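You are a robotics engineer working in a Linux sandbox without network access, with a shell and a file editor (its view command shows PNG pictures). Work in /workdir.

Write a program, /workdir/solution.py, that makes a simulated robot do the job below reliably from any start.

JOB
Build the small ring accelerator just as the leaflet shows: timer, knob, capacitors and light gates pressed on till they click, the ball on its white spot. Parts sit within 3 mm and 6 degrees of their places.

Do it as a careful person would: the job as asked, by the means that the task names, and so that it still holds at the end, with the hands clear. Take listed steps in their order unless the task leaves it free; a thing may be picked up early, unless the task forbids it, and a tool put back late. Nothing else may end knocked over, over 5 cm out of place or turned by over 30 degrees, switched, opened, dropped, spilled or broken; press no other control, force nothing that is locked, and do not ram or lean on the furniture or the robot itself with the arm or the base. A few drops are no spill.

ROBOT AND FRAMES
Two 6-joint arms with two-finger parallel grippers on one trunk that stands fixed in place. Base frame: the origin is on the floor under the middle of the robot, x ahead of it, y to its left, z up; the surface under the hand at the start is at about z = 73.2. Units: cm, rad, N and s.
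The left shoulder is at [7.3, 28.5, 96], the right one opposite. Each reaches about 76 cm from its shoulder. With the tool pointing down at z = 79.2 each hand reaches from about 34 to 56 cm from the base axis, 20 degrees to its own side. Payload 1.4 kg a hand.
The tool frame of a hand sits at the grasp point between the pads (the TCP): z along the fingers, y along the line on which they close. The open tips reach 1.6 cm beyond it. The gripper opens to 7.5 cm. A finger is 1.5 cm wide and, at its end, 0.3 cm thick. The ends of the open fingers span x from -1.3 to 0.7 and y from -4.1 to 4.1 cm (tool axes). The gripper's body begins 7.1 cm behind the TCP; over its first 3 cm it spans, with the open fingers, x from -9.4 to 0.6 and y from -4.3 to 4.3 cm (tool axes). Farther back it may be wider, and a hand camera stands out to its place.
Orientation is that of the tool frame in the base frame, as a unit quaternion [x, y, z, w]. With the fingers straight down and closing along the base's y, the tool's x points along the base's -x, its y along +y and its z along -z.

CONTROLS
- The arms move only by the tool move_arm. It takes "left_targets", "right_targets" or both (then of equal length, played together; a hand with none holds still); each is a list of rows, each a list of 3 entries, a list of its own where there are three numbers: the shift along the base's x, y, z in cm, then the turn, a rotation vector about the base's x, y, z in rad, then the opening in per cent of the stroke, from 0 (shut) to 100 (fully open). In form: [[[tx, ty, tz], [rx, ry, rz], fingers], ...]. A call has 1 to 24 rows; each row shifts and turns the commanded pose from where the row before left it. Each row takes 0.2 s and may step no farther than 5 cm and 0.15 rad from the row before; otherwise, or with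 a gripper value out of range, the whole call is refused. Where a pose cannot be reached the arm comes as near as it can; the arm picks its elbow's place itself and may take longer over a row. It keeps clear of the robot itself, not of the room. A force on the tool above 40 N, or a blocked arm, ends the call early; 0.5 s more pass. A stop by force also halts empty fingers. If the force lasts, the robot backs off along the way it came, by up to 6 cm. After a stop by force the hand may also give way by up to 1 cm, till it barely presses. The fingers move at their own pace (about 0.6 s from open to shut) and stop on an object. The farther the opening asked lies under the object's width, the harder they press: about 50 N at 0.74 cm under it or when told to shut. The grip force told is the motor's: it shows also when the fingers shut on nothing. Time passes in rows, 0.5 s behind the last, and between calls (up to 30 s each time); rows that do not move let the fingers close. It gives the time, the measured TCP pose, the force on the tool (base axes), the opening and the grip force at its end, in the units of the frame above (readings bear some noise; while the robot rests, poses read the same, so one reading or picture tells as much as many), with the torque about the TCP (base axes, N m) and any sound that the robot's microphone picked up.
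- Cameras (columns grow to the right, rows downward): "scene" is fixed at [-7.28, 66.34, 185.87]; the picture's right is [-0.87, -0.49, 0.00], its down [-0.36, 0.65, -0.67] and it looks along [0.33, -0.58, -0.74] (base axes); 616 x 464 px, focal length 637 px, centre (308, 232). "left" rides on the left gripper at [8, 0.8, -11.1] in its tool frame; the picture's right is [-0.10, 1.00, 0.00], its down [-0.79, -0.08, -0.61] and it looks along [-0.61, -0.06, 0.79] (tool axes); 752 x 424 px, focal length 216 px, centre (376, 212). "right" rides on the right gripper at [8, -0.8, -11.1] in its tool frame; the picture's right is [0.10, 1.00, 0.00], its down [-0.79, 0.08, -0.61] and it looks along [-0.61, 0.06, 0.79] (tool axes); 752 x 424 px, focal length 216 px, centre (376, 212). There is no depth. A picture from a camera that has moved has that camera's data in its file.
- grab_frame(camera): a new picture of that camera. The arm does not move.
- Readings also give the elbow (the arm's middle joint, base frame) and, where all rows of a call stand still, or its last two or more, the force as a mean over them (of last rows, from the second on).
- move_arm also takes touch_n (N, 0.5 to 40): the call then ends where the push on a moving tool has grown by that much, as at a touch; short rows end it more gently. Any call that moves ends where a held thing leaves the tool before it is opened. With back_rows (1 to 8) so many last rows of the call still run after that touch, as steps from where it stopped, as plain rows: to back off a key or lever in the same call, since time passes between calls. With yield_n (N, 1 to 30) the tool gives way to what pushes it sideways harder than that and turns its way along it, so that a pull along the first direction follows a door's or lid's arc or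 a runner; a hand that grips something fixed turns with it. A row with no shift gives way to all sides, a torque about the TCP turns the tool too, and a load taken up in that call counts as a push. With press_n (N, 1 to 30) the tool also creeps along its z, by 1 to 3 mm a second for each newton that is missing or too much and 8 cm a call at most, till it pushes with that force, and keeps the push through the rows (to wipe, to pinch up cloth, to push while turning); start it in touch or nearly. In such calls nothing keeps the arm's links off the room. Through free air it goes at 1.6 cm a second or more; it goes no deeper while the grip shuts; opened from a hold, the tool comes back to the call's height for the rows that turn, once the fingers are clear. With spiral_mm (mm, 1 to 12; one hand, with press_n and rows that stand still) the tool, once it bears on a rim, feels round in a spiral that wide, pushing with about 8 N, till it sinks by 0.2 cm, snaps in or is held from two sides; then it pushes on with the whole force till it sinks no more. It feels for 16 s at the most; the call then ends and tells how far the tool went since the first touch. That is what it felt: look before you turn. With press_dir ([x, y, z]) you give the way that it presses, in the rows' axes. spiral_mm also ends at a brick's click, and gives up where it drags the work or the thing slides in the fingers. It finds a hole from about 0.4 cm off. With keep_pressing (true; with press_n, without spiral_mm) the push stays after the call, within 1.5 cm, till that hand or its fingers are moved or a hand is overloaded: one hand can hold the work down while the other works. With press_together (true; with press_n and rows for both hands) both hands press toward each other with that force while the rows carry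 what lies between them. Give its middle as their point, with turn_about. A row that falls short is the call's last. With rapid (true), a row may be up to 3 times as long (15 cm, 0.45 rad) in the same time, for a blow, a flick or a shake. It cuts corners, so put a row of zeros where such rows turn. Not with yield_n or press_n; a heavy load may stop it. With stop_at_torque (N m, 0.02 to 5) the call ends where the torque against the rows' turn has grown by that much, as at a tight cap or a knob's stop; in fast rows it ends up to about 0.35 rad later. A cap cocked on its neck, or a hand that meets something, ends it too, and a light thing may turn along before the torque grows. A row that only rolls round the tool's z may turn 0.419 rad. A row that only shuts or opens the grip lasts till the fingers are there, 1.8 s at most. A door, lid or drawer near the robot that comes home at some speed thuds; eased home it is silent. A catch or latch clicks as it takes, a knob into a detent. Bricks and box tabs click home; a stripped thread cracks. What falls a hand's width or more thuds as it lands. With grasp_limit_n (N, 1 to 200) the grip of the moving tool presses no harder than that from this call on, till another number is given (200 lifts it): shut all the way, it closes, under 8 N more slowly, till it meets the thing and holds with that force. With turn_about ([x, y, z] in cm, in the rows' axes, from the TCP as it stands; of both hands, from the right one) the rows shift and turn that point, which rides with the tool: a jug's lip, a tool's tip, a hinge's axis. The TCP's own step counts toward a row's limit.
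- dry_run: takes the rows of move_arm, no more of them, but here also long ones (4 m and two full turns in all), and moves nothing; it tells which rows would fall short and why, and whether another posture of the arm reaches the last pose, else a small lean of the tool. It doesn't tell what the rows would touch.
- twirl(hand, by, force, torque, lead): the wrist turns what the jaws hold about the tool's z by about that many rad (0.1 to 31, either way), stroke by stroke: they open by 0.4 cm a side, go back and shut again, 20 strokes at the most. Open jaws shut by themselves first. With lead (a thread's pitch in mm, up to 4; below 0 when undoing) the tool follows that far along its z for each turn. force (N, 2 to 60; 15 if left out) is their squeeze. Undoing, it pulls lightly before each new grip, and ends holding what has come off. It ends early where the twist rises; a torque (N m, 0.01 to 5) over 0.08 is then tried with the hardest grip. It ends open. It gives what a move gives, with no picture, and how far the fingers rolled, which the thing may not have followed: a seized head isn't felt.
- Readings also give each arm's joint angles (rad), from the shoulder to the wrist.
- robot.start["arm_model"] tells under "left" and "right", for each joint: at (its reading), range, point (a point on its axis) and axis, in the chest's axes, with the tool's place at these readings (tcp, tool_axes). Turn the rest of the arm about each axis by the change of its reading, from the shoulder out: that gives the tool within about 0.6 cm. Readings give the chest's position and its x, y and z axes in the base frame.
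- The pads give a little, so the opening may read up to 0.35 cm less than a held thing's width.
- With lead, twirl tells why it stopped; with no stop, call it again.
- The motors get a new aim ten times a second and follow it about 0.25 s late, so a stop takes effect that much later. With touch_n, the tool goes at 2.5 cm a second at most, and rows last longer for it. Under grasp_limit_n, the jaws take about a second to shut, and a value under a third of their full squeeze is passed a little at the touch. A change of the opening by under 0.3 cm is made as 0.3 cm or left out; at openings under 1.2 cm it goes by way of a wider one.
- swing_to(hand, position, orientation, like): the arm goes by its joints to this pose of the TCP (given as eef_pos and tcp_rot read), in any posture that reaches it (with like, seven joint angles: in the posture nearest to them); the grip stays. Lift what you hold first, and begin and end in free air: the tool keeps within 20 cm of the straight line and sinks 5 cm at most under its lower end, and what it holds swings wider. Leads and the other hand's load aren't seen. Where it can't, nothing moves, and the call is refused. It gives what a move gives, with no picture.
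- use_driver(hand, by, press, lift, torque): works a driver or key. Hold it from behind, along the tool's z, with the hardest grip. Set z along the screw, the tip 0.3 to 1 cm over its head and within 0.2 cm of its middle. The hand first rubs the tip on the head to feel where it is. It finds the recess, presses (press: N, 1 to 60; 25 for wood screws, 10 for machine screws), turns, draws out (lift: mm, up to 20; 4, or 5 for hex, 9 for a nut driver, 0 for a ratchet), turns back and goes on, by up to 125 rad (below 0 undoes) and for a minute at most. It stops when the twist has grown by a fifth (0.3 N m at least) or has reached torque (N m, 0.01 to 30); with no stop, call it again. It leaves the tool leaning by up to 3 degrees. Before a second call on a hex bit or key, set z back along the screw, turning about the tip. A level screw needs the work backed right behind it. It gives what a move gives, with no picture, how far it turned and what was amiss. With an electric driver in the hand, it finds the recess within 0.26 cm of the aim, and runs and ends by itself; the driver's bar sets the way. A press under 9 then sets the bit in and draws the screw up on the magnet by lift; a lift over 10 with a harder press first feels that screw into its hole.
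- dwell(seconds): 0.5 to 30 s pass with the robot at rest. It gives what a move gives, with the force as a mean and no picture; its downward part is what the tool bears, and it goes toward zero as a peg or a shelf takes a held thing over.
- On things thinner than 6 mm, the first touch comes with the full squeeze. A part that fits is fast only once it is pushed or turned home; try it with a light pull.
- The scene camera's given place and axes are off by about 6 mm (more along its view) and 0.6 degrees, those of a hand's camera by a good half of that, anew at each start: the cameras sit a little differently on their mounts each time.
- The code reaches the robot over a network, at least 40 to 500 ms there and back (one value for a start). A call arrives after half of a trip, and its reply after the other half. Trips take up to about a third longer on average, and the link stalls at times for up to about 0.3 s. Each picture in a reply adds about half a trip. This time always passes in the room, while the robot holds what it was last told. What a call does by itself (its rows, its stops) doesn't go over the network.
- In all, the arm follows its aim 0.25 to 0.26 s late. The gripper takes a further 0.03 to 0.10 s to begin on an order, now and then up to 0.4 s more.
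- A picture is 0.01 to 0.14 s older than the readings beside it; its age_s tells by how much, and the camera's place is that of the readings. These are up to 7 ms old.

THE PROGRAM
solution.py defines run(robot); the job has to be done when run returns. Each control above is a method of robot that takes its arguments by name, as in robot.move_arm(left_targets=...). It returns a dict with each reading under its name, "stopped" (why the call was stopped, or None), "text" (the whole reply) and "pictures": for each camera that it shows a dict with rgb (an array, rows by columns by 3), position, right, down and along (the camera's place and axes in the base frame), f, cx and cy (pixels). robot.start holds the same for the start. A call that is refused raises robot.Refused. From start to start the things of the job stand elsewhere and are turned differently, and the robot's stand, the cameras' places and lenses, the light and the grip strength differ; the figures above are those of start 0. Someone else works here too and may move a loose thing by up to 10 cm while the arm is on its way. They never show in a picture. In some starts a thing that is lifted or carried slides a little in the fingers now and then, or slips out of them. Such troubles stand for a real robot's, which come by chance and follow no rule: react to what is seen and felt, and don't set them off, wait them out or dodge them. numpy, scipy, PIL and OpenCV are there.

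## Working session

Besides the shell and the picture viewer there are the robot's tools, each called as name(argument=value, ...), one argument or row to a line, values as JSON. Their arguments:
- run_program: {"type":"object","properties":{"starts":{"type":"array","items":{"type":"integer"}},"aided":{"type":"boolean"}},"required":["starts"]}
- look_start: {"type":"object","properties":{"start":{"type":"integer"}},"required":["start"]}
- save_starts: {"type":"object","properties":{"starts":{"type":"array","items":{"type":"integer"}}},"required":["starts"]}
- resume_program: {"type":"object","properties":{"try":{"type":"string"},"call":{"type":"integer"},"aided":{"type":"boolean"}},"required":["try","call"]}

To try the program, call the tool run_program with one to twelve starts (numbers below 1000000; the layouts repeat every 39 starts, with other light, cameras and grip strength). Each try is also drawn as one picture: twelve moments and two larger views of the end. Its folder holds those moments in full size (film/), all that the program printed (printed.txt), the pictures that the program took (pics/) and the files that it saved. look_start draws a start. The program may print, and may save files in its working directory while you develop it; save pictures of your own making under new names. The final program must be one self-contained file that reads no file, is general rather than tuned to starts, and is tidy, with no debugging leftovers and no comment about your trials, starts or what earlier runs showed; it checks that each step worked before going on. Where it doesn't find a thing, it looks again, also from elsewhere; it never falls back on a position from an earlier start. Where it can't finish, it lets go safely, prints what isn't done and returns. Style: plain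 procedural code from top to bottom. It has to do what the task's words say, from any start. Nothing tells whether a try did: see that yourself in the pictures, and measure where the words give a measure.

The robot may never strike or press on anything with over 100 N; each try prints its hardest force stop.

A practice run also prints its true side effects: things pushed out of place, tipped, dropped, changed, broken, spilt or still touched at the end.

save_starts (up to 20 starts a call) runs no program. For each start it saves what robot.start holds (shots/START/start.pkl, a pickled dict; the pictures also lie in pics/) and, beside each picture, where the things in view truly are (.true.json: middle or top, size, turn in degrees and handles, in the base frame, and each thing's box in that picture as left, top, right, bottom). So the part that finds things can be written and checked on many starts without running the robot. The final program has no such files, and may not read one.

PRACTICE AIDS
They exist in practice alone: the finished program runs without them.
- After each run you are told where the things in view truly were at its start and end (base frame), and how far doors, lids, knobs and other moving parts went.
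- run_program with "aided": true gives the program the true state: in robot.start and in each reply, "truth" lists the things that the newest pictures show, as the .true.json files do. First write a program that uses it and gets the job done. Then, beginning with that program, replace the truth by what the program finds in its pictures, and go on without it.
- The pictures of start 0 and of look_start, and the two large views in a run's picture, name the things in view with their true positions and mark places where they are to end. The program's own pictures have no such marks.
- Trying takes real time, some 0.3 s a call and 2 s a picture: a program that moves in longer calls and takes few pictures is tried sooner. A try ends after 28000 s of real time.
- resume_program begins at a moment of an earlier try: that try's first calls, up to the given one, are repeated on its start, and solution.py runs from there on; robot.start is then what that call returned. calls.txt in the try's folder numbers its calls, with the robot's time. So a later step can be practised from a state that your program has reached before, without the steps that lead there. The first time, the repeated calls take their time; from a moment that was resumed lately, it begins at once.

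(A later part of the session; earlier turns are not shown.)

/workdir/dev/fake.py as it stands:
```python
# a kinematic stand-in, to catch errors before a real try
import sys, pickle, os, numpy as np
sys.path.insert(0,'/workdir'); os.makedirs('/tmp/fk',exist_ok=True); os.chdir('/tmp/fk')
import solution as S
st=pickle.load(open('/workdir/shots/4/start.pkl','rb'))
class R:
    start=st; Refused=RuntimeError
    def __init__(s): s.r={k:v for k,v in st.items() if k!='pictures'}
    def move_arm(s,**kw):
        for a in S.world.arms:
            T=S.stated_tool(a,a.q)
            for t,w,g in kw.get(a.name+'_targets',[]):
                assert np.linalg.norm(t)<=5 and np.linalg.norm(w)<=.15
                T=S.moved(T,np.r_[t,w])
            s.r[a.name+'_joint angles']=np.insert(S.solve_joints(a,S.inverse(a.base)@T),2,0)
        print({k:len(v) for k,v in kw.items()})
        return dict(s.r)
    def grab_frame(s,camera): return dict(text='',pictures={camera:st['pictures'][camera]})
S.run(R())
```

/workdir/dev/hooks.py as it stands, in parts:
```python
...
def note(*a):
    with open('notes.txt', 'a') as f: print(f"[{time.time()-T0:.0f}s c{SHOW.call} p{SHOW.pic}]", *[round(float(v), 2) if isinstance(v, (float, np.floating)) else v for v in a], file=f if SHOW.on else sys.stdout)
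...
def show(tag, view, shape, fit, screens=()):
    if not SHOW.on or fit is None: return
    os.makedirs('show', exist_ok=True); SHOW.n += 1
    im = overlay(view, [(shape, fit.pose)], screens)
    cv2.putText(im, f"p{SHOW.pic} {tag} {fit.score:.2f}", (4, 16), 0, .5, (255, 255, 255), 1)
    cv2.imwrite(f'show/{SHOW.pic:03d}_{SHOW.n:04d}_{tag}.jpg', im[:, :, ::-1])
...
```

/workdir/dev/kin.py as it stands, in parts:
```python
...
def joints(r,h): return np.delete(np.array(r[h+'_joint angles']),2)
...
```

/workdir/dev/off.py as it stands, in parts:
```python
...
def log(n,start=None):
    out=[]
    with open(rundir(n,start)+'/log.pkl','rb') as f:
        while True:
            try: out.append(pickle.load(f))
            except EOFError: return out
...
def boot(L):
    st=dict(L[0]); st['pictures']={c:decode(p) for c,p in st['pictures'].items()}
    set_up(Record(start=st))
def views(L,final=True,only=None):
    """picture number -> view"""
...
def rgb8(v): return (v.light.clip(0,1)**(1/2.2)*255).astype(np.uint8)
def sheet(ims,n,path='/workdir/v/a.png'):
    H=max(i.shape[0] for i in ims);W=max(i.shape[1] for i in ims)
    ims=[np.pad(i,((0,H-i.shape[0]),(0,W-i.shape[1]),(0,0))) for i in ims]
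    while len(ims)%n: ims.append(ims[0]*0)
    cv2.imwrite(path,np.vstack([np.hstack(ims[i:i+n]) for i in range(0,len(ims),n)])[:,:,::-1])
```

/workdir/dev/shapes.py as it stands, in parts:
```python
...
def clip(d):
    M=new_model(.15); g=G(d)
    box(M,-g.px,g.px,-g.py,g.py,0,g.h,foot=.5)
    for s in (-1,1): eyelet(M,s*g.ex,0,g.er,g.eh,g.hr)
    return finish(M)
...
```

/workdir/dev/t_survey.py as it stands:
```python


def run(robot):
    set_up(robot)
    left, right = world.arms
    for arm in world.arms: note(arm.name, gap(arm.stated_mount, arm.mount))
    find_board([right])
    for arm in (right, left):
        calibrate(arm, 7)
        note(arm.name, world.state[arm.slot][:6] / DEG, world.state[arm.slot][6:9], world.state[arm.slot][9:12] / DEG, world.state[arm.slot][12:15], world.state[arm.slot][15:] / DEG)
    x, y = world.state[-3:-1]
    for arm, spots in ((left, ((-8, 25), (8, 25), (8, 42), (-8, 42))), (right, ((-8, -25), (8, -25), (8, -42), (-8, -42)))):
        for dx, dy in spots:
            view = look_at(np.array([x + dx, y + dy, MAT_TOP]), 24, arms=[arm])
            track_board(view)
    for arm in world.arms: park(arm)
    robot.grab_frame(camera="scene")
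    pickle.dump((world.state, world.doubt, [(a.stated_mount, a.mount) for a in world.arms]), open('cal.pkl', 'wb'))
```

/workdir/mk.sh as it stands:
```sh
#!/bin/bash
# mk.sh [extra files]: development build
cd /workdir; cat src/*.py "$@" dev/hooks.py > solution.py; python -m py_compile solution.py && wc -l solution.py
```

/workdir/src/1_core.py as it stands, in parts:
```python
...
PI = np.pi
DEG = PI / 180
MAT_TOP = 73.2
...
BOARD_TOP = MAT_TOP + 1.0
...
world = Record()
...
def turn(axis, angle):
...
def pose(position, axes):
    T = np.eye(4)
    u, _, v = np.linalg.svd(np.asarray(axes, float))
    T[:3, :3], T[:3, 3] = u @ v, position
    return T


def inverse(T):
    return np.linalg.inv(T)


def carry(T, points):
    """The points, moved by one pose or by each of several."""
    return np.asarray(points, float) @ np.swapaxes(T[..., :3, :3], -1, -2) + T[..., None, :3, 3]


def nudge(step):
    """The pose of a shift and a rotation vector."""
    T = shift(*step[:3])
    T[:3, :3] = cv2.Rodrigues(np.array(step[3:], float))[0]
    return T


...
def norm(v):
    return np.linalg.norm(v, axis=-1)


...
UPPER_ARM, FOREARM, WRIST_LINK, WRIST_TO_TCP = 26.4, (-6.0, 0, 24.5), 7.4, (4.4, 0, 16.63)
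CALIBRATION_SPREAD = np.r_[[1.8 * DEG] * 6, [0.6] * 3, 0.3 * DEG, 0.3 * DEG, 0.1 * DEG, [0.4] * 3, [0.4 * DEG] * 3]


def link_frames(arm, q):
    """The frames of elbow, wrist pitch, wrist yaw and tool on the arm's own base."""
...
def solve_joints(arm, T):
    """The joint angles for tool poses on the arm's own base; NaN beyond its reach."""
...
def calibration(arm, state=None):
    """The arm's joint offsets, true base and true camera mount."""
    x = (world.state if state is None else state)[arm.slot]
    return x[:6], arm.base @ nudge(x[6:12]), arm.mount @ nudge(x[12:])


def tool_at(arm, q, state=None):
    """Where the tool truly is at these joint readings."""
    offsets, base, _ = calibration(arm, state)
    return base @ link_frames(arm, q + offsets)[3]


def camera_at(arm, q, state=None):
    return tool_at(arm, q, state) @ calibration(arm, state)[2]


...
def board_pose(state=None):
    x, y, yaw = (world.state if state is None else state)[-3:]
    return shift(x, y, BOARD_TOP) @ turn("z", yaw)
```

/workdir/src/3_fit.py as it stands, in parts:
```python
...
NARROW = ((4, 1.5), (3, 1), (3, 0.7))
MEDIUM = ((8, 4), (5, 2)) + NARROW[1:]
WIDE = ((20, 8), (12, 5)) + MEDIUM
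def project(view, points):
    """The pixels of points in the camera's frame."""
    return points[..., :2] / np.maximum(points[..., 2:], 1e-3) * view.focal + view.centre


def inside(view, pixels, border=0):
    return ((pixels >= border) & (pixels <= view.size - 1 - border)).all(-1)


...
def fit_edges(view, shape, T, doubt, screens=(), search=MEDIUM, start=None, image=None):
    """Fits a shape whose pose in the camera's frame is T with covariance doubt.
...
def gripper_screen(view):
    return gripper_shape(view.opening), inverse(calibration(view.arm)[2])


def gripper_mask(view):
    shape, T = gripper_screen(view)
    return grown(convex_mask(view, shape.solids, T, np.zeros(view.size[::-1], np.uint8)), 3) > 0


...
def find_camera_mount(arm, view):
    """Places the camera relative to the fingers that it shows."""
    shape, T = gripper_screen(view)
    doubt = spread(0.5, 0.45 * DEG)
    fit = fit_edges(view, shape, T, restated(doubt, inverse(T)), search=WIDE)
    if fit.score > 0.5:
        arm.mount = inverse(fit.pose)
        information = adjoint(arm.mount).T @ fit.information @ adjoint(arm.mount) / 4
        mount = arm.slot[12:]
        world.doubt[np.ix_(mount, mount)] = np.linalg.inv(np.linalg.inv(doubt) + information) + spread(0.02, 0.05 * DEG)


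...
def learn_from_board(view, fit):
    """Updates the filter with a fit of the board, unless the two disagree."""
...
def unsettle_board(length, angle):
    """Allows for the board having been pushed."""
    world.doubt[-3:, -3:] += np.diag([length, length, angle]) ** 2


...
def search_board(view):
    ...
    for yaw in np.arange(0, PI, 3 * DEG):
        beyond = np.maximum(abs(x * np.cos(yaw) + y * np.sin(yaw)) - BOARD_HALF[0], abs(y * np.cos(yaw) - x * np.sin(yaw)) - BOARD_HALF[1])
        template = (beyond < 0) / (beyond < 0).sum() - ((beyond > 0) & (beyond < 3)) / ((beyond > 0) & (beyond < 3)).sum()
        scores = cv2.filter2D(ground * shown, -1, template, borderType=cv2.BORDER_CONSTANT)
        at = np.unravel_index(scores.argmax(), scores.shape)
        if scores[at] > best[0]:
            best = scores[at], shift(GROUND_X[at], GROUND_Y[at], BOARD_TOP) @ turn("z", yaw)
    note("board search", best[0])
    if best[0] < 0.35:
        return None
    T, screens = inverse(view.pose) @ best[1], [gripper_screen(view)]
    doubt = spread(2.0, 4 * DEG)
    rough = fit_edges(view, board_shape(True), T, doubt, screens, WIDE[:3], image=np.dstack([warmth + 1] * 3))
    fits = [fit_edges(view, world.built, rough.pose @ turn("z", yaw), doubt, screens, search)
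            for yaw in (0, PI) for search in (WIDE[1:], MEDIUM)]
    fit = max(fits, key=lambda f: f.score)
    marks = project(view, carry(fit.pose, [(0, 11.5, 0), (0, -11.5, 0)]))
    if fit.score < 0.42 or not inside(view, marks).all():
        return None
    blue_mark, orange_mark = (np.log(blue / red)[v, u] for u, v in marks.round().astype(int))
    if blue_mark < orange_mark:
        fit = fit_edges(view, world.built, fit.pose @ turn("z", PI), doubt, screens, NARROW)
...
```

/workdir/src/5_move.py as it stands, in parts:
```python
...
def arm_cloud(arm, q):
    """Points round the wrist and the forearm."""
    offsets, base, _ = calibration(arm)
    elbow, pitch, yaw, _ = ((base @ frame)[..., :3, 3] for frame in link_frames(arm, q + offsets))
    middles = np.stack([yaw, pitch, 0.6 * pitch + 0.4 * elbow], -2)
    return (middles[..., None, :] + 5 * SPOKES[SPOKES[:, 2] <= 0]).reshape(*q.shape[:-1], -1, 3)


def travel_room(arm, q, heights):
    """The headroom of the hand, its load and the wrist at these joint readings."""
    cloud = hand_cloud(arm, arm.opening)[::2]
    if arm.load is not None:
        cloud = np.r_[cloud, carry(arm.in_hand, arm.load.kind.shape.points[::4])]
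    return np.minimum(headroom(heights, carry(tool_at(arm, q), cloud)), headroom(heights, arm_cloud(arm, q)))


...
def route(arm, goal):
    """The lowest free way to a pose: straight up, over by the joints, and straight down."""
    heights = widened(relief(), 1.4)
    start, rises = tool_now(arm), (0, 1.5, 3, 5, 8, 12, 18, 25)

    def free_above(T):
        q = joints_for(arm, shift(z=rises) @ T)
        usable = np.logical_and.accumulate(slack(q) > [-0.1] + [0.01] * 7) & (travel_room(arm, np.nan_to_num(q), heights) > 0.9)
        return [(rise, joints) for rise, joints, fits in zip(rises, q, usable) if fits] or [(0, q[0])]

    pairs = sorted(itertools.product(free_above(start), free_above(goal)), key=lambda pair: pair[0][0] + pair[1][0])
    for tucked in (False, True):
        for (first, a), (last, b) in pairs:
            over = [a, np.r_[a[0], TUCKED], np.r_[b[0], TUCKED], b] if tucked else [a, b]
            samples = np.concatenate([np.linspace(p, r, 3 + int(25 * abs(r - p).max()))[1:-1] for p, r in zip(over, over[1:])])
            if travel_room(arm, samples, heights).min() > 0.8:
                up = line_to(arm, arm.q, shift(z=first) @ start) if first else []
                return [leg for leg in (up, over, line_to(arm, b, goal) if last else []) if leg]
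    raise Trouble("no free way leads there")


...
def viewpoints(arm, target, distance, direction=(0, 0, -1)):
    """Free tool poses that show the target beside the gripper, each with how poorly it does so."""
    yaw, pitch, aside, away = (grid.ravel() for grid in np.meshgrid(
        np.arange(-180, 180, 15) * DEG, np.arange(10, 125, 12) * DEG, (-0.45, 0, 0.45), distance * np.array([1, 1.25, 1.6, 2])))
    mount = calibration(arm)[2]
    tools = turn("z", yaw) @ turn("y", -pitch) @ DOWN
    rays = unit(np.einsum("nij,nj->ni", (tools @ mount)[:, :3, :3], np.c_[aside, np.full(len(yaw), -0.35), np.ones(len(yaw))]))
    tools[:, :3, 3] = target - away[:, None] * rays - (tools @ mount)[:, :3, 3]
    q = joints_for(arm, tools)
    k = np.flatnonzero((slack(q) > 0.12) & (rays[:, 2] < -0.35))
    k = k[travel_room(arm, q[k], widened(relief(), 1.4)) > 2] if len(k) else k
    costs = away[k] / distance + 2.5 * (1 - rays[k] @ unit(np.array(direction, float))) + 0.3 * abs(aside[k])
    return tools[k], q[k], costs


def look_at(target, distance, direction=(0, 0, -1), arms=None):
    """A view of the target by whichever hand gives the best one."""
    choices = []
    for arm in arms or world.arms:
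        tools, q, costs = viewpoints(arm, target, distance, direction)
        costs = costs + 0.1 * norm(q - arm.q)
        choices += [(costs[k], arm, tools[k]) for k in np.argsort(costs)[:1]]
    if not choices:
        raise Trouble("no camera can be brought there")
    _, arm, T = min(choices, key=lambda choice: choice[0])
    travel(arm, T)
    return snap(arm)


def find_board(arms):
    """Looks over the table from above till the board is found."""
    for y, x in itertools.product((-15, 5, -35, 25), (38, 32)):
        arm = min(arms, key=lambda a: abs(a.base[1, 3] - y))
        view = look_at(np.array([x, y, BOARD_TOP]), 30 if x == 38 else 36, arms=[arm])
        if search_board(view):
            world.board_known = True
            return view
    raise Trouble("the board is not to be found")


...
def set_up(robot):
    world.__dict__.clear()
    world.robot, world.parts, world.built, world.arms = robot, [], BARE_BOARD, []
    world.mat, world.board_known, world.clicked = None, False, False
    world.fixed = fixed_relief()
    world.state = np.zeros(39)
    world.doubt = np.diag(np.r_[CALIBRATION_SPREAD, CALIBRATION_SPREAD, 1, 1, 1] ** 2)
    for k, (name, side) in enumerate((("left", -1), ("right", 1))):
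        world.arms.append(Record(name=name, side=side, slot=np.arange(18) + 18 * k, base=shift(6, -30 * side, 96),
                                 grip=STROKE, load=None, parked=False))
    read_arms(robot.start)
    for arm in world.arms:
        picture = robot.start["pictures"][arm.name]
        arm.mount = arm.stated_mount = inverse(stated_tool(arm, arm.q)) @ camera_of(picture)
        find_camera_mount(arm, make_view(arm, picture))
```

View /workdir/v/a.png

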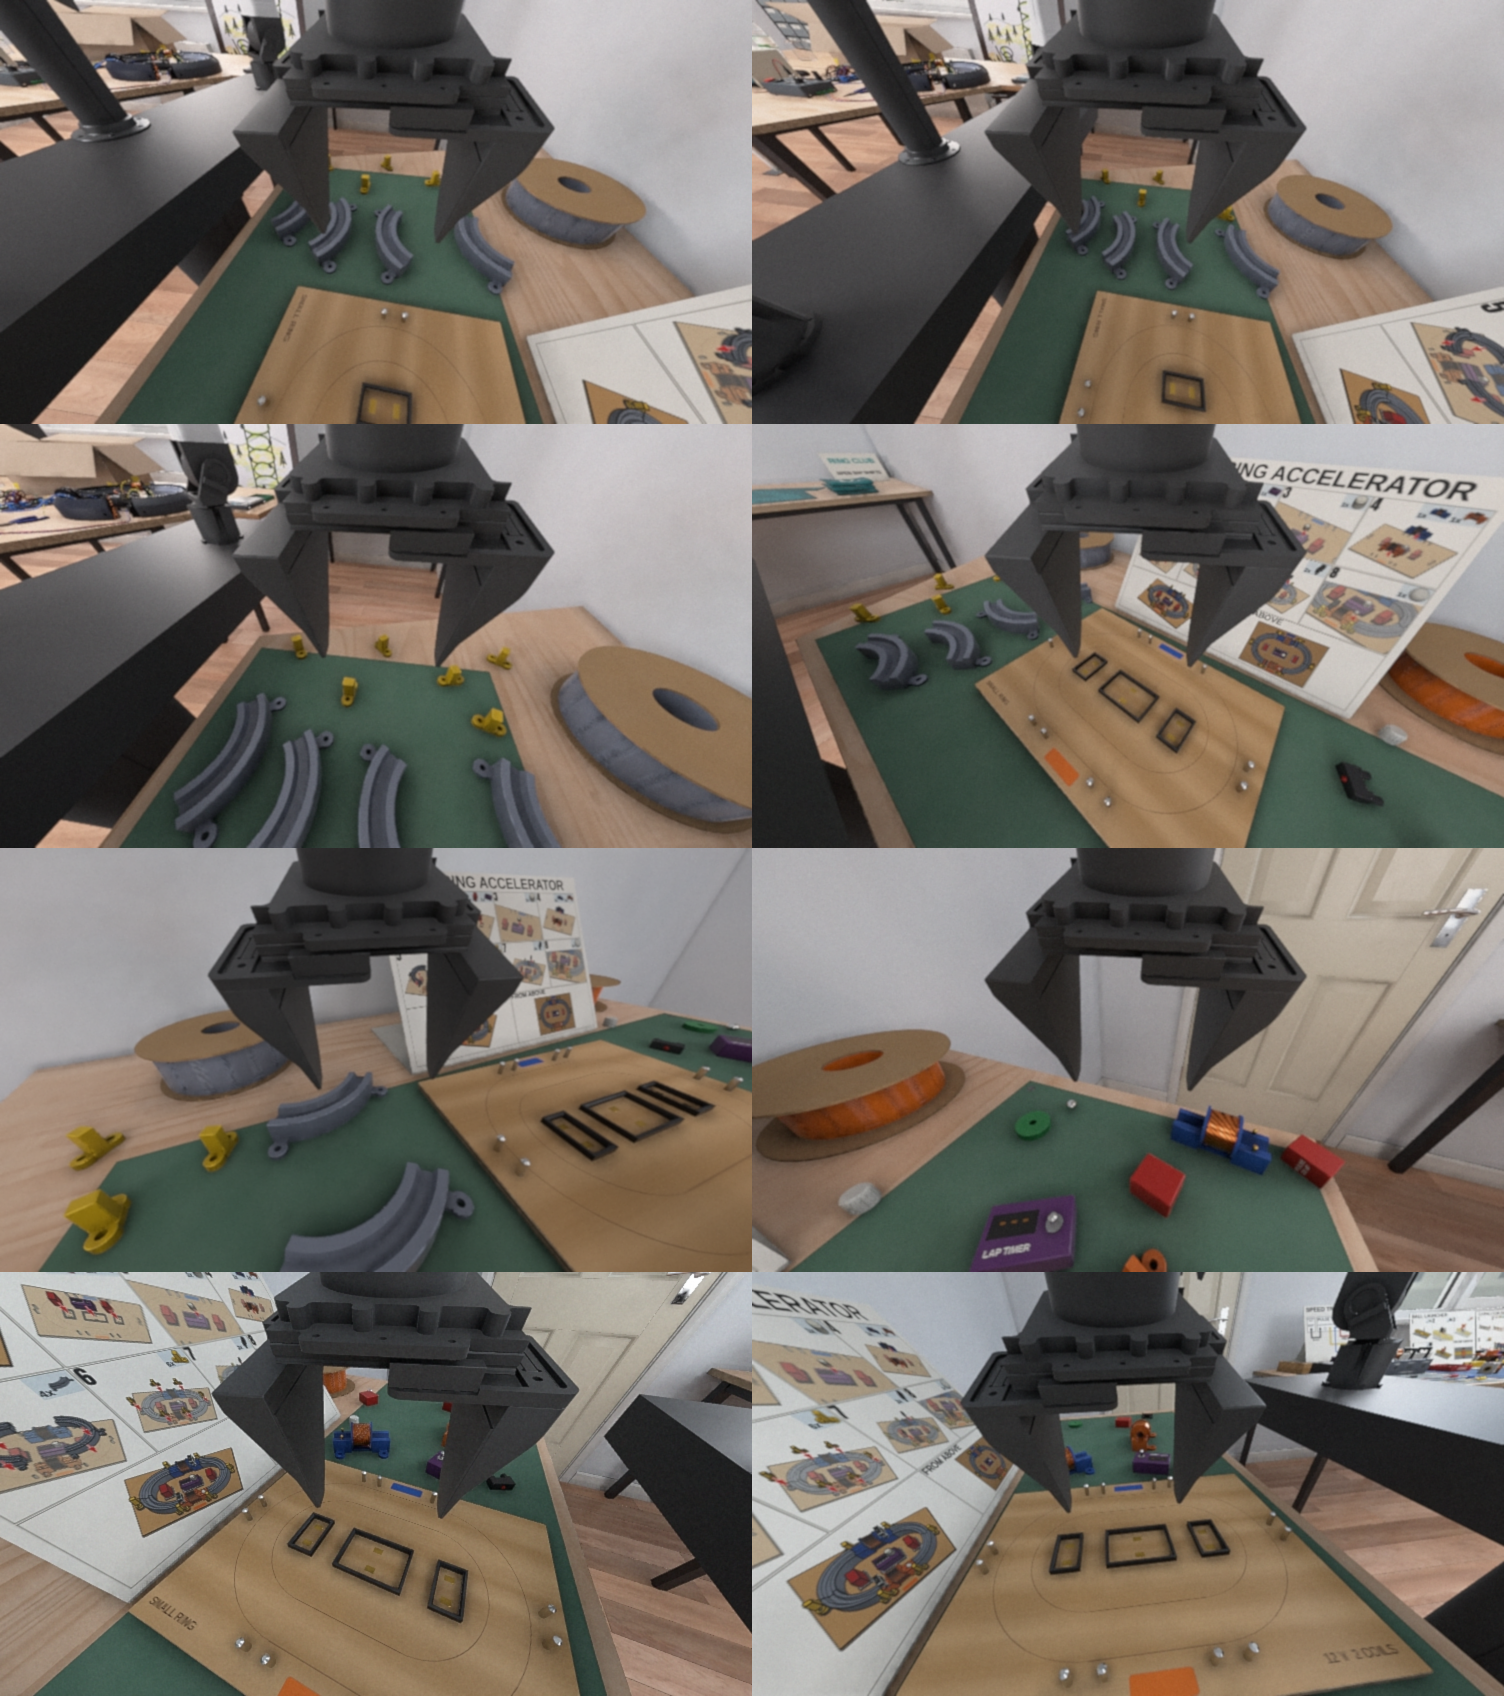

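```bash
cd /workdir; python - <<'EOF'
import re
def sub(f,a,b,n=1):
    s=open(f).read(); assert a in s,(f,a); open(f,'w').write(s.replace(a,b) if n==0 else s.replace(a,b,n))
sub('src/1_core.py','''CALIBRATION_SPREAD = np.r_[[1.8 * DEG] * 6, [0.6] * 3, 0.3 * DEG, 0.3 * DEG, 0.1 * DEG, [0.4] * 3, [0.4 * DEG] * 3]
''','''# An arm's errors: six joint offsets, its base's pose, its camera's pose, and the sag of three joints.
ERROR_SPREAD = np.r_[np.array([0.8, 0.8, 0.8, 2.8, 2, 2.5]) * DEG, 1.1, 0.5, 0.6, np.array([0.25, 0.7, 0.05]) * DEG,
                     [0.4] * 3, [0.4 * DEG] * 3, np.array([0.3, 0.8, 1.5]) * DEG]
USUAL_SAG = np.array([0.45, 0.6, 2.0]) * DEG
''')
sub('src/1_core.py','''    """The arm's joint offsets, true base and true camera mount."""
    x = (world.state if state is None else state)[arm.slot]
    return x[:6], arm.base @ nudge(x[6:12]), arm.mount @ nudge(x[12:])
''','''    """The arm's true base, its true camera mount and all its errors."""
    errors = (world.state if state is None else state)[arm.slot]
    return arm.base @ nudge(errors[6:12]), arm.mount @ nudge(errors[12:18]), errors


def joint_errors(errors, q):
    """How far the joints truly stand from their readings: offsets, and sag under the arm's weight."""
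    leans = np.sin(np.cumsum(q[..., 1:4], -1) - [0, 0.24, 0]) * [0.87, 0.55, 0.19]
    result = np.zeros(np.shape(q)) + errors[:6]
    result[..., 1:4] += np.cumsum(leans[..., ::-1], -1)[..., ::-1] * (USUAL_SAG + errors[18:])
    return result


def true_frames(arm, q, state=None):
    base, _, errors = calibration(arm, state)
    return [base @ frame for frame in link_frames(arm, q + joint_errors(errors, q))]
''')
sub('src/1_core.py','''    offsets, base, _ = calibration(arm, state)
    return base @ link_frames(arm, q + offsets)[3]
''','''    return true_frames(arm, q, state)[3]
''')
sub('src/1_core.py','calibration(arm, state)[2]','calibration(arm, state)[1]')
sub('src/1_core.py','''    offsets, base, _ = calibration(arm)
    return solve_joints(arm, inverse(base) @ T) - offsets
''','''    base, _, errors = calibration(arm)
    q = solve_joints(arm, inverse(base) @ T)
    return q - joint_errors(errors, q - errors[:6])
''')
sub('src/3_fit.py','calibration(view.arm)[2]','calibration(view.arm)[1]')
sub('src/3_fit.py','arm.slot[12:]','arm.slot[12:18]')
sub('src/3_fit.py','CALIBRATION_SPREAD','ERROR_SPREAD',0)
sub('src/3_fit.py','''    if best[0] < 0.35:''','''    if best[0] < 0.25:''')
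s=open('src/3_fit.py').read(); i=s.index("    fits = [fit_edges(view, world.built, rough.pose")
open('src/3_fit.py','w').write(s[:i]+'''    if world.board_known and (inverse(view.pose @ rough.pose) @ board_pose())[0, 0] < 0:
        rough.pose = rough.pose @ turn("z", PI)
    fit = max((fit_edges(view, world.built, rough.pose, doubt, screens, search) for search in (WIDE[1:], MEDIUM)),
              key=lambda f: f.score)
    show("search", view, world.built, fit, screens)
    if fit.score < 0.52 or fit.support < 150:
        return None
    if not world.board_known:
        spots = project(view, carry(fit.pose, [(0, 11.5, 0), (0, -11.5, 0), (0, 5, 0)])).round().astype(int)
        if not inside(view, spots).all() or gripper_mask(view)[spots[:, 1], spots[:, 0]].any():
            return None
        first, second, wood = np.log(blue / red)[spots[:, 1], spots[:, 0]]
        if max(first, second) < wood + 1.5 or min(first, second) > wood - 0.4:
            return None
        if first < second:
            fit = fit_edges(view, world.built, fit.pose @ turn("z", PI), doubt, screens, NARROW)
    elif learn_from_board(view, fit):
        return fit
    T = view.pose @ fit.pose
    world.state[-3:] = T[0, 3], T[1, 3], np.arctan2(T[1, 0], T[0, 0])
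    unsettle_board(10, 0.3)
    return fit if learn_from_board(view, fit) else None
''')
sub('src/5_move.py','''    offsets, base, _ = calibration(arm)
    elbow, pitch, yaw, _ = ((base @ frame)[..., :3, 3] for frame in link_frames(arm, q + offsets))
''','''    elbow, pitch, yaw, _ = (frame[..., :3, 3] for frame in true_frames(arm, q))
''')
sub('src/5_move.py','mount = calibration(arm)[2]','mount = calibration(arm)[1]')
sub('src/5_move.py','np.zeros(39)','np.zeros(45)')
sub('src/5_move.py','CALIBRATION_SPREAD','ERROR_SPREAD',0)
sub('src/5_move.py','np.arange(18) + 18 * k','np.arange(21) + 21 * k')
sub('src/5_move.py','costs = costs + 0.1 * norm(q - arm.q)','costs = costs + 0.04 * norm(q - arm.q) + 0.25 * abs(q[:, 5])')
sub('src/5_move.py','''            if travel_room(arm, samples, heights).min() > 0.8:''','''            high_ends = [joints for joints in (a, b) if tool_at(arm, joints)[2, 3] > MAT_TOP + 9]
            if travel_room(arm, samples, heights).min() > min([0.8] + [travel_room(arm, q, heights) - 0.2 for q in high_ends]):''')
sub('src/5_move.py','''    for y, x in itertools.product((-15, 5, -35, 25), (38, 32)):
        arm = min(arms, key=lambda a: abs(a.base[1, 3] - y))
        view = look_at(np.array([x, y, BOARD_TOP]), 30 if x == 38 else 36, arms=[arm])''','''    for x, y in itertools.product((36, 42, 30), (-18, -34, -2, 14)):
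        view = look_at(np.array([x, y, BOARD_TOP]), 34, (0.2, 0, -1), [min(arms, key=lambda arm: abs(arm.base[1, 3] - y))])''')
sub('dev/t_survey.py','''        note(arm.name, world.state[arm.slot][:6] / DEG, world.state[arm.slot][6:9], world.state[arm.slot][9:12] / DEG, world.state[arm.slot][12:15], world.state[arm.slot][15:] / DEG)
''','''        note(arm.name, world.state[arm.slot][:6] / DEG, world.state[arm.slot][6:9], world.state[arm.slot][9:12] / DEG, world.state[arm.slot][12:15], world.state[arm.slot][15:] / DEG)
''')
sub('dev/t_survey.py','((-8, 25), (8, 25), (8, 42), (-8, 42))','((-7, 26), (11, 26), (11, 44), (-7, 44))')
sub('dev/t_survey.py','((-8, -25), (8, -25), (8, -42), (-8, -42))','((-7, -26), (11, -26), (11, -44), (-7, -44))')
sub('dev/t_survey.py','MAT_TOP]), 24, arms','MAT_TOP]), 26, arms')
EOF
cat > dev/ed.py <<'EOF'
def sub(f,a,b,n=1):
    f='/workdir/'+f; s=open(f).read(); assert a in s,(f,a); open(f,'w').write(s.replace(a,b) if n==0 else s.replace(a,b,n))
def between(f,a,b,new):
    """replace from the start of a up to (not including) b"""
    f='/workdir/'+f; s=open(f).read(); i=s.index(a); j=len(s) if b is None else s.index(b,i+1); open(f,'w').write(s[:i]+new+s[j:])
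EOF
./mk.sh dev/t_survey.py; python dev/fake.py | tail -3; tail -3 /tmp/fk/notes.txt
```

```text
1087 solution.py
{'right_targets': 9}
{'right_targets': 5}
CRASH Trouble('the board is not to be found')
solution.Trouble: the board is not to be found

[5s c25 p12] END cpu 5.14
```

run_program(
  starts=[0,5,6,7,8,15,16,19],
  aided=true,
)

```text
start 0: the program ran to its end; ended at 70 s after 53 calls; force stops 0; side effects: none; picture: runs/008_start0/film.png
truly, at the start (base frame, cm): ring board middle [40.1, -34.0, 74.7], turned -93.0 degrees; track curve middle [23.0, -1.4, 74.5], turned -3.0 degrees; track curve middle [30.6, -5.2, 74.5], turned -3.0 degrees; track curve middle [40.0, -5.8, 74.5], turned -170.0 degrees; track curve middle [54.0, -5.4, 74.5], turned -161.0 degrees; orange coil stage middle [28.5, -65.4, 75.6], turned -23.0 degrees; blue coil stage middle [26.7, -82.4, 75.6], turned -7.0 degrees; lock clip middle [33.8, 8.1, 74.9], turned -93.0 degrees; lock clip middle [48.7, 12.4, 74.9], turned 14.0 degrees; lock clip middle [52.7, 5.7, 74.9], turned -18.0 degrees; lock clip middle [57.8, 17.7, 74.7], turned -29.0 degrees; lock clip middle [37.8, 17.8, 74.7], turned -47.0 degrees; lock clip middle [23.8, 15.3, 74.9], turned 127.0 degrees; running ball middle [45.6, -81.1, 73.9], turned -157.0 degrees; light gate middle [22.2, -50.2, 73.9], turned 9.0 degrees; light gate middle [46.7, -60.4, 73.9], turned -71.0 degrees
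truly, at the end (base frame, cm): ring board middle [40.1, -34.0, 74.7], turned -93.0 degrees; track curve middle [23.0, -1.4, 74.5], turned -3.0 degrees; track curve middle [30.6, -5.2, 74.5], turned -3.0 degrees; track curve middle [40.0, -5.8, 74.5], turned -170.0 degrees; track curve middle [54.0, -5.4, 74.5], turned -161.0 degrees; orange coil stage middle [28.5, -65.4, 75.6], turned -23.0 degrees; blue coil stage middle [26.7, -82.4, 75.6], turned -7.0 degrees; lock clip middle [33.8, 8.1, 74.9], turned -93.0 degrees; lock clip middle [48.7, 12.4, 74.9], turned 14.0 degrees; lock clip middle [52.7, 5.7, 74.9], turned -18.0 degrees; lock clip middle [57.8, 17.7, 74.7], turned -29.0 degrees; lock clip middle [37.8, 17.8, 74.7], turned -47.0 degrees; lock clip middle [23.8, 15.3, 74.9], turned 127.0 degrees; light gate middle [22.2, -50.2, 73.9], turned 9.0 degrees; light gate middle [46.7, -60.4, 73.9], turned -71.0 degrees; film capacitor middle [17.3, -82.4, 74.3], turned 170.0 degrees

start 5: the program ran to its end; ended at 73 s after 54 calls; force stops 0; side effects: none; picture: runs/008_start5/film.png
truly, at the start (base frame, cm): ring board middle [46.2, -19.5, 74.7], turned -90.0 degrees; track curve middle [30.4, 14.4, 74.5], turned 169.0 degrees; track curve middle [40.7, 8.8, 74.5], turned 0.0 degrees; track curve middle [52.7, 15.0, 74.5], turned -92.0 degrees; track curve middle [68.0, 15.7, 74.4], turned -3.0 degrees; orange coil stage middle [46.3, -47.6, 75.6], turned -170.0 degrees; blue coil stage middle [32.5, -45.0, 75.6], turned 85.0 degrees; lock clip middle [35.1, 28.3, 74.9], turned -76.0 degrees; lock clip middle [53.1, 25.8, 74.9], turned 179.0 degrees; lock clip middle [60.0, 22.1, 74.9], turned -138.0 degrees; lock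 clip middle [41.6, 23.3, 74.9], turned -92.0 degrees; lock clip middle [48.0, 31.8, 74.8], turned -131.0 degrees; lock clip middle [50.6, 4.2, 74.9], turned -36.0 degrees; running ball middle [60.3, -55.2, 73.9], turned 40.0 degrees; light gate middle [65.3, -57.5, 73.9], turned -9.0 degrees; light gate middle [68.6, -64.3, 73.7], turned -32.0 degrees
truly, at the end (base frame, cm): ring board middle [46.2, -19.5, 74.7], turned -90.0 degrees; track curve middle [30.4, 14.4, 74.5], turned 169.0 degrees; track curve middle [40.7, 8.8, 74.5], turned 0.0 degrees; track curve middle [52.7, 15.0, 74.5], turned -92.0 degrees; track curve middle [68.0, 15.7, 74.4], turned -3.0 degrees; orange coil stage middle [46.3, -47.6, 75.6], turned -170.0 degrees; blue coil stage middle [32.5, -45.0, 75.6], turned 85.0 degrees; lock clip middle [35.1, 28.3, 74.9], turned -76.0 degrees; lock clip middle [53.1, 25.8, 74.9], turned 179.0 degrees; lock clip middle [60.0, 22.1, 74.9], turned -138.0 degrees; lock clip middle [41.6, 23.3, 74.9], turned -92.0 degrees; lock clip middle [48.0, 31.8, 74.8], turned -131.0 degrees; lock clip middle [50.6, 4.2, 74.9], turned -36.0 degrees; running ball middle [60.3, -55.2, 73.9], turned 40.0 degrees; light gate middle [65.3, -57.5, 73.9], turned -9.0 degrees; light gate middle [68.6, -64.3, 73.7], turned -32.0 degrees

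start 6: the program ran to its end; ended at 75 s after 53 calls; force stops 0; side effects: none; picture: runs/008_start6/film.png
truly, at the start (base frame, cm): ring board middle [34.8, -7.5, 74.7], turned -94.0 degrees; track curve middle [22.3, 21.0, 74.5], turned 3.0 degrees; track curve middle [31.5, 21.1, 74.5], turned 4.0 degrees; track curve middle [42.2, 24.6, 74.5], turned 0.0 degrees; track curve middle [59.5, 17.4, 74.4], turned -85.0 degrees; orange coil stage middle [34.5, -41.2, 75.6], turned -92.0 degrees; blue coil stage middle [25.3, -37.0, 75.6], turned -113.0 degrees; lock clip middle [19.8, 36.1, 74.9], turned 63.0 degrees; lock clip middle [47.0, 38.0, 74.9], turned -27.0 degrees; lock clip middle [29.9, 35.3, 74.9], turned 172.0 degrees; lock clip middle [28.5, 41.7, 74.8], turned 131.0 degrees; lock clip middle [50.0, 29.6, 74.9], turned -100.0 degrees; lock clip middle [42.0, 38.6, 74.9], turned -86.0 degrees; running ball middle [29.2, -50.2, 73.9], turned 122.0 degrees; light gate middle [51.0, -31.4, 73.9], turned -132.0 degrees; light gate middle [23.3, -47.1, 73.9], turned -107.0 degrees
truly, at the end (base frame, cm): ring board middle [34.8, -7.5, 74.7], turned -94.0 degrees; track curve middle [22.3, 21.0, 74.5], turned 3.0 degrees; track curve middle [31.5, 21.1, 74.5], turned 4.0 degrees; track curve middle [42.2, 24.6, 74.5], turned 0.0 degrees; track curve middle [59.5, 17.4, 74.4], turned -85.0 degrees; orange coil stage middle [34.5, -41.2, 75.6], turned -92.0 degrees; blue coil stage middle [25.3, -37.0, 75.6], turned -113.0 degrees; lock clip middle [19.8, 36.1, 74.9], turned 63.0 degrees; lock clip middle [47.0, 38.0, 74.9], turned -27.0 degrees; lock clip middle [29.9, 35.3, 74.9], turned 172.0 degrees; lock clip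 middle [28.5, 41.7, 74.8], turned 131.0 degrees; lock clip middle [50.0, 29.6, 74.9], turned -100.0 degrees; lock clip middle [42.0, 38.6, 74.9], turned -86.0 degrees; running ball middle [29.2, -50.2, 73.9], turned 122.0 degrees; light gate middle [51.0, -31.4, 73.9], turned -132.0 degrees; light gate middle [23.3, -47.1, 73.9], turned -107.0 degrees

start 7: the program ran to its end; ended at 77 s after 54 calls; force stops 0; side effects: none; picture: runs/008_start7/film.png
truly, at the start (base frame, cm): ring board middle [40.9, -23.8, 74.7], turned -94.0 degrees; track curve middle [26.8, 6.2, 74.5], turned -8.0 degrees; track curve middle [35.1, 8.7, 74.5], turned 4.0 degrees; track curve middle [43.6, 5.0, 74.5], turned -2.0 degrees; track curve middle [57.9, 2.9, 74.5], turned -75.0 degrees; orange coil stage middle [41.4, -53.4, 75.6], turned -16.0 degrees; blue coil stage middle [28.2, -50.0, 75.6], turned -83.0 degrees; lock clip middle [61.6, 19.4, 74.8], turned -98.0 degrees; lock clip middle [27.6, 22.5, 74.9], turned 67.0 degrees; lock clip middle [46.0, 28.9, 74.7], turned 114.0 degrees; lock clip middle [47.2, 16.5, 74.9], turned -93.0 degrees; lock clip middle [51.0, 16.5, 74.9], turned -75.0 degrees; lock clip middle [50.9, 22.9, 74.9], turned 113.0 degrees; running ball middle [37.9, -61.4, 73.9], turned 128.0 degrees; light gate middle [53.7, -58.9, 73.9], turned -49.0 degrees; light gate middle [61.9, -59.4, 73.8], turned -30.0 degrees
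truly, at the end (base frame, cm): ring board middle [40.9, -23.8, 74.7], turned -94.0 degrees; track curve middle [26.8, 6.2, 74.5], turned -8.0 degrees; track curve middle [35.1, 8.7, 74.5], turned 4.0 degrees; track curve middle [43.6, 5.0, 74.5], turned -2.0 degrees; track curve middle [57.9, 2.9, 74.5], turned -75.0 degrees; orange coil stage middle [41.4, -53.4, 75.6], turned -16.0 degrees; blue coil stage middle [28.2, -50.0, 75.6], turned -83.0 degrees; lock clip middle [61.6, 19.4, 74.8], turned -98.0 degrees; lock clip middle [27.6, 22.5, 74.9], turned 67.0 degrees; lock clip middle [46.0, 28.9, 74.7], turned 114.0 degrees; lock clip middle [47.2, 16.5, 74.9], turned -93.0 degrees; lock clip middle [51.0, 16.5, 74.9], turned -75.0 degrees; lock clip middle [50.9, 22.9, 74.9], turned 113.0 degrees; running ball middle [37.9, -61.4, 73.9], turned 128.0 degrees; light gate middle [53.7, -58.9, 73.9], turned -49.0 degrees; light gate middle [61.9, -59.4, 73.8], turned -30.0 degrees

start 8: the program ran to its end; ended at 84 s after 54 calls; force stops 0; side effects: none; picture: runs/008_start8/film.png
truly, at the start (base frame, cm): ring board middle [33.0, -9.7, 74.7], turned -86.0 degrees; track curve middle [21.0, 28.8, 74.5], turned 9.0 degrees; track curve middle [31.5, 30.1, 74.5], turned 1.0 degrees; track curve middle [39.7, 38.1, 74.5], turned 175.0 degrees; track curve middle [49.4, 42.9, 74.5], turned 161.0 degrees; orange coil stage middle [55.2, -28.8, 75.6], turned 59.0 degrees; blue coil stage middle [19.3, -37.3, 75.6], turned -112.0 degrees; lock clip middle [26.9, 43.5, 74.9], turned -88.0 degrees; lock clip middle [46.9, 21.2, 74.9], turned 76.0 degrees; lock clip middle [32.4, 44.4, 74.9], turned -87.0 degrees; lock clip middle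 [36.2, 53.6, 74.7], turned 12.0 degrees; lock clip middle [51.7, 3.3, 74.9], turned -25.0 degrees; lock clip middle [66.1, 27.3, 74.7], turned -14.0 degrees; running ball middle [26.1, -46.9, 73.9], turned 47.0 degrees; light gate middle [57.9, -39.4, 73.7], turned 111.0 degrees; light gate middle [52.7, -47.8, 73.9], turned -139.0 degrees
truly, at the end (base frame, cm): ring board middle [33.0, -9.7, 74.7], turned -86.0 degrees; track curve middle [21.0, 28.8, 74.5], turned 9.0 degrees; track curve middle [31.5, 30.1, 74.5], turned 1.0 degrees; track curve middle [39.7, 38.1, 74.5], turned 175.0 degrees; track curve middle [49.4, 42.9, 74.5], turned 161.0 degrees; orange coil stage middle [55.2, -28.8, 75.6], turned 59.0 degrees; blue coil stage middle [19.3, -37.3, 75.6], turned -112.0 degrees; lock clip middle [26.9, 43.5, 74.9], turned -88.0 degrees; lock clip middle [46.9, 21.2, 74.9], turned 76.0 degrees; lock clip middle [32.4, 44.4, 74.9], turned -87.0 degrees; lock clip middle [36.2, 53.6, 74.7], turned 12.0 degrees; lock clip middle [51.7, 3.3, 74.9], turned -25.0 degrees; lock clip middle [66.1, 27.3, 74.7], turned -14.0 degrees; running ball middle [26.1, -46.9, 73.9], turned 47.0 degrees; light gate middle [57.9, -39.4, 73.7], turned 111.0 degrees; light gate middle [52.7, -47.8, 73.9], turned -139.0 degrees

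start 15: the program ran to its end; ended at 85 s after 53 calls; force stops 0; side effects: none; picture: runs/008_start15/film.png
truly, at the start (base frame, cm): ring board middle [46.7, -19.3, 74.7], turned -90.0 degrees; track curve middle [46.0, 30.0, 74.5], turned 111.0 degrees; track curve middle [34.3, 7.3, 74.5], turned -136.0 degrees; track curve middle [55.2, 14.0, 74.5], turned -63.0 degrees; track curve middle [67.3, 21.0, 74.4], turned -179.0 degrees; orange coil stage middle [37.8, -59.0, 75.6], turned 117.0 degrees; blue coil stage middle [33.6, -45.6, 75.6], turned -57.0 degrees; lock clip middle [35.8, 18.2, 74.9], turned 139.0 degrees; lock clip middle [42.5, 19.3, 74.9], turned 171.0 degrees; lock clip middle [44.4, 3.3, 74.9], turned -71.0 degrees; lock clip middle [29.1, 27.9, 74.9], turned -77.0 degrees; lock clip middle [58.5, 23.8, 74.9], turned -49.0 degrees; lock clip middle [55.7, 2.8, 74.9], turned 1.0 degrees; running ball middle [44.6, -45.1, 73.9], turned -84.0 degrees; light gate middle [48.4, -52.6, 73.9], turned 20.0 degrees; light gate middle [67.8, -66.2, 73.7], turned 73.0 degrees
truly, at the end (base frame, cm): ring board middle [46.7, -19.3, 74.7], turned -90.0 degrees; track curve middle [46.0, 30.0, 74.5], turned 111.0 degrees; track curve middle [34.3, 7.3, 74.5], turned -136.0 degrees; track curve middle [55.2, 14.0, 74.5], turned -63.0 degrees; track curve middle [67.3, 21.0, 74.4], turned -179.0 degrees; orange coil stage middle [37.8, -59.0, 75.6], turned 117.0 degrees; blue coil stage middle [33.6, -45.6, 75.6], turned -57.0 degrees; lock clip middle [35.8, 18.2, 74.9], turned 139.0 degrees; lock clip middle [42.5, 19.3, 74.9], turned 171.0 degrees; lock clip middle [44.4, 3.3, 74.9], turned -71.0 degrees; lock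 clip middle [29.1, 27.9, 74.9], turned -77.0 degrees; lock clip middle [58.5, 23.8, 74.9], turned -49.0 degrees; lock clip middle [55.7, 2.8, 74.9], turned 1.0 degrees; running ball middle [44.6, -45.1, 73.9], turned -84.0 degrees; light gate middle [48.4, -52.6, 73.9], turned 20.0 degrees; light gate middle [67.8, -66.2, 73.7], turned 73.0 degrees

start 16: the program ran to its end; ended at 90 s after 54 calls; force stops 0; side effects: none; picture: runs/008_start16/film.png
truly, at the start (base frame, cm): ring board middle [45.6, 6.4, 74.7], turned 0.0 degrees; track curve middle [30.5, 30.7, 74.5], turned 6.0 degrees; track curve middle [40.4, 39.6, 74.5], turned 1.0 degrees; track curve middle [48.1, 38.6, 74.5], turned 5.0 degrees; track curve middle [61.0, 42.8, 74.5], turned 172.0 degrees; orange coil stage middle [48.3, -36.1, 75.6], turned 157.0 degrees; blue coil stage middle [41.8, -15.0, 75.6], turned -118.0 degrees; lock clip middle [52.8, 25.9, 74.9], turned 174.0 degrees; lock clip middle [41.0, 24.7, 74.9], turned -99.0 degrees; lock clip middle [67.9, 55.2, 74.7], turned 44.0 degrees; lock clip middle [52.3, 54.6, 74.9], turned 109.0 degrees; lock clip middle [45.3, 59.2, 74.9], turned -175.0 degrees; lock clip middle [33.2, 42.2, 74.9], turned 80.0 degrees; running ball middle [53.2, -27.5, 73.9], turned 164.0 degrees; light gate middle [64.1, -15.4, 73.9], turned -167.0 degrees; light gate middle [62.3, -25.6, 73.9], turned 136.0 degrees
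truly, at the end (base frame, cm): ring board middle [45.6, 6.4, 74.7], turned 0.0 degrees; track curve middle [30.5, 30.7, 74.5], turned 6.0 degrees; track curve middle [40.4, 39.6, 74.5], turned 1.0 degrees; track curve middle [48.1, 38.6, 74.5], turned 5.0 degrees; track curve middle [61.0, 42.8, 74.5], turned 172.0 degrees; orange coil stage middle [48.3, -36.1, 75.6], turned 157.0 degrees; blue coil stage middle [41.8, -15.0, 75.6], turned -118.0 degrees; lock clip middle [52.8, 25.9, 74.9], turned 174.0 degrees; lock clip middle [41.0, 24.7, 74.9], turned -99.0 degrees; lock clip middle [67.9, 55.2, 74.7], turned 44.0 degrees; lock clip middle [52.3, 54.6, 74.9], turned 109.0 degrees; lock clip middle [45.3, 59.2, 74.9], turned -175.0 degrees; lock clip middle [33.2, 42.2, 74.9], turned 80.0 degrees; running ball middle [53.2, -27.5, 73.9], turned 164.0 degrees; light gate middle [64.1, -15.4, 73.9], turned -167.0 degrees; light gate middle [62.3, -25.6, 73.9], turned 136.0 degrees

start 19: the program ran to its end; ended at 128 s after 70 calls; force stops 0; side effects: none; picture: runs/008_start19/film.png
truly, at the start (base frame, cm): ring board middle [33.4, -29.7, 74.7], turned -91.0 degrees; track curve middle [24.2, 1.2, 74.5], turned -170.0 degrees; track curve middle [51.1, 23.2, 74.4], turned 161.0 degrees; track curve middle [38.4, -3.8, 74.5], turned -54.0 degrees; track curve middle [57.6, 5.6, 74.4], turned -173.0 degrees; orange coil stage middle [39.3, -55.8, 75.6], turned -81.0 degrees; blue coil stage middle [24.3, -56.1, 75.6], turned -169.0 degrees; lock clip middle [28.7, 19.4, 74.9], turned 132.0 degrees; lock clip middle [43.1, 6.6, 74.9], turned 67.0 degrees; lock clip middle [19.8, 13.9, 74.9], turned 26.0 degrees; lock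 clip middle [52.5, -8.3, 74.9], turned -10.0 degrees; lock clip middle [32.6, 6.3, 74.9], turned 38.0 degrees; lock clip middle [31.9, 11.8, 74.9], turned -67.0 degrees; running ball middle [31.8, -64.4, 73.9], turned -140.0 degrees; light gate middle [58.4, -78.1, 73.7], turned 131.0 degrees; light gate middle [50.5, -43.7, 73.9], turned -21.0 degrees
truly, at the end (base frame, cm): ring board middle [33.4, -29.7, 74.7], turned -91.0 degrees; track curve middle [24.2, 1.2, 74.5], turned -170.0 degrees; track curve middle [51.1, 23.2, 74.4], turned 161.0 degrees; track curve middle [38.4, -3.8, 74.5], turned -54.0 degrees; track curve middle [57.6, 5.6, 74.4], turned -173.0 degrees; orange coil stage middle [39.3, -55.8, 75.6], turned -81.0 degrees; blue coil stage middle [24.3, -56.1, 75.6], turned -169.0 degrees; lock clip middle [28.7, 19.4, 74.9], turned 132.0 degrees; lock clip middle [43.1, 6.6, 74.9], turned 67.0 degrees; lock clip middle [19.8, 13.9, 74.9], turned 26.0 degrees; lock clip middle [52.5, -8.3, 74.9], turned -10.0 degrees; lock clip middle [32.6, 6.3, 74.9], turned 38.0 degrees; lock clip middle [31.9, 11.8, 74.9], turned -67.0 degrees; running ball middle [31.8, -64.4, 73.9], turned -140.0 degrees; light gate middle [58.4, -78.1, 73.7], turned 131.0 degrees; light gate middle [50.5, -43.7, 73.9], turned -21.0 degrees
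```

```bash
cd /workdir/dev; grep -h -c learn ../runs/008*/notes.txt | xargs; grep -h "search" ../runs/008_start19/notes.txt | head -12| cut -c1-60 | xargs; grep -h "learn" ../runs/008*/notes.txt | awk '$9>18 || $6<0.6' | head -20; cat > t.py <<'EOF'
from off import *
ims=[]
for s in (0,5,6,7,8,15,16,19):
    L=log(8,s); boot(L); V=views(L)
    X,Y=np.meshgrid(np.arange(95,10,-.16),np.arange(-95,70,.16)[::-1],indexing='ij'); best=np.zeros(X.shape); im=np.zeros(X.shape+(3,),np.uint8)
    for v in V.values():
        seen=carry(inverse(v.pose),np.dstack([X,Y,X*0+73.2])); at=project(v,seen).clip(-9,9999).astype(np.float32)
        ok=(cv2.remap((~gripper_mask(v)).astype(np.uint8),at,None,0)>0)&(seen[...,2]>1)
        q=ok*(v.pose[2,3]-73.2)**2/norm(seen)**2.5; k=q>best; best[k]=q[k]; im[k]=cv2.remap(rgb8(v),at,None,1)[k]
    for x in range(20,95,10): cv2.putText(im,str(x),(0,int((95-x)/.16)+4),0,.5,(255,0,0),1)
    for y in range(-90,70,10): cv2.putText(im,'|'+str(y),(int((70-y)/.16)-2,520),0,.5,(255,0,0),1)
    cv2.putText(im,str(s),(30,30),0,1,(255,0,0),2); ims.append(im)
sheet(ims,2)
EOF
python t.py
```

```text
21 23 21 21 22 22 22 21
[11s c3 p1] board search 0.64 [15s c5 p2] board search 0.69 [21s c7 p3] board search 0.39 [26s c9 p4] board search 0.31 [32s c11 p5] board search 0.5 [36s c13 p6] board search 0.59 [41s c15 p7] board search 0.36 [45s c17 p8] board search 0.35 [50s c19 p9] board search 0.69 [58s c21 p10] board search 0.54 [103s c38 p17] board search 0.46
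```

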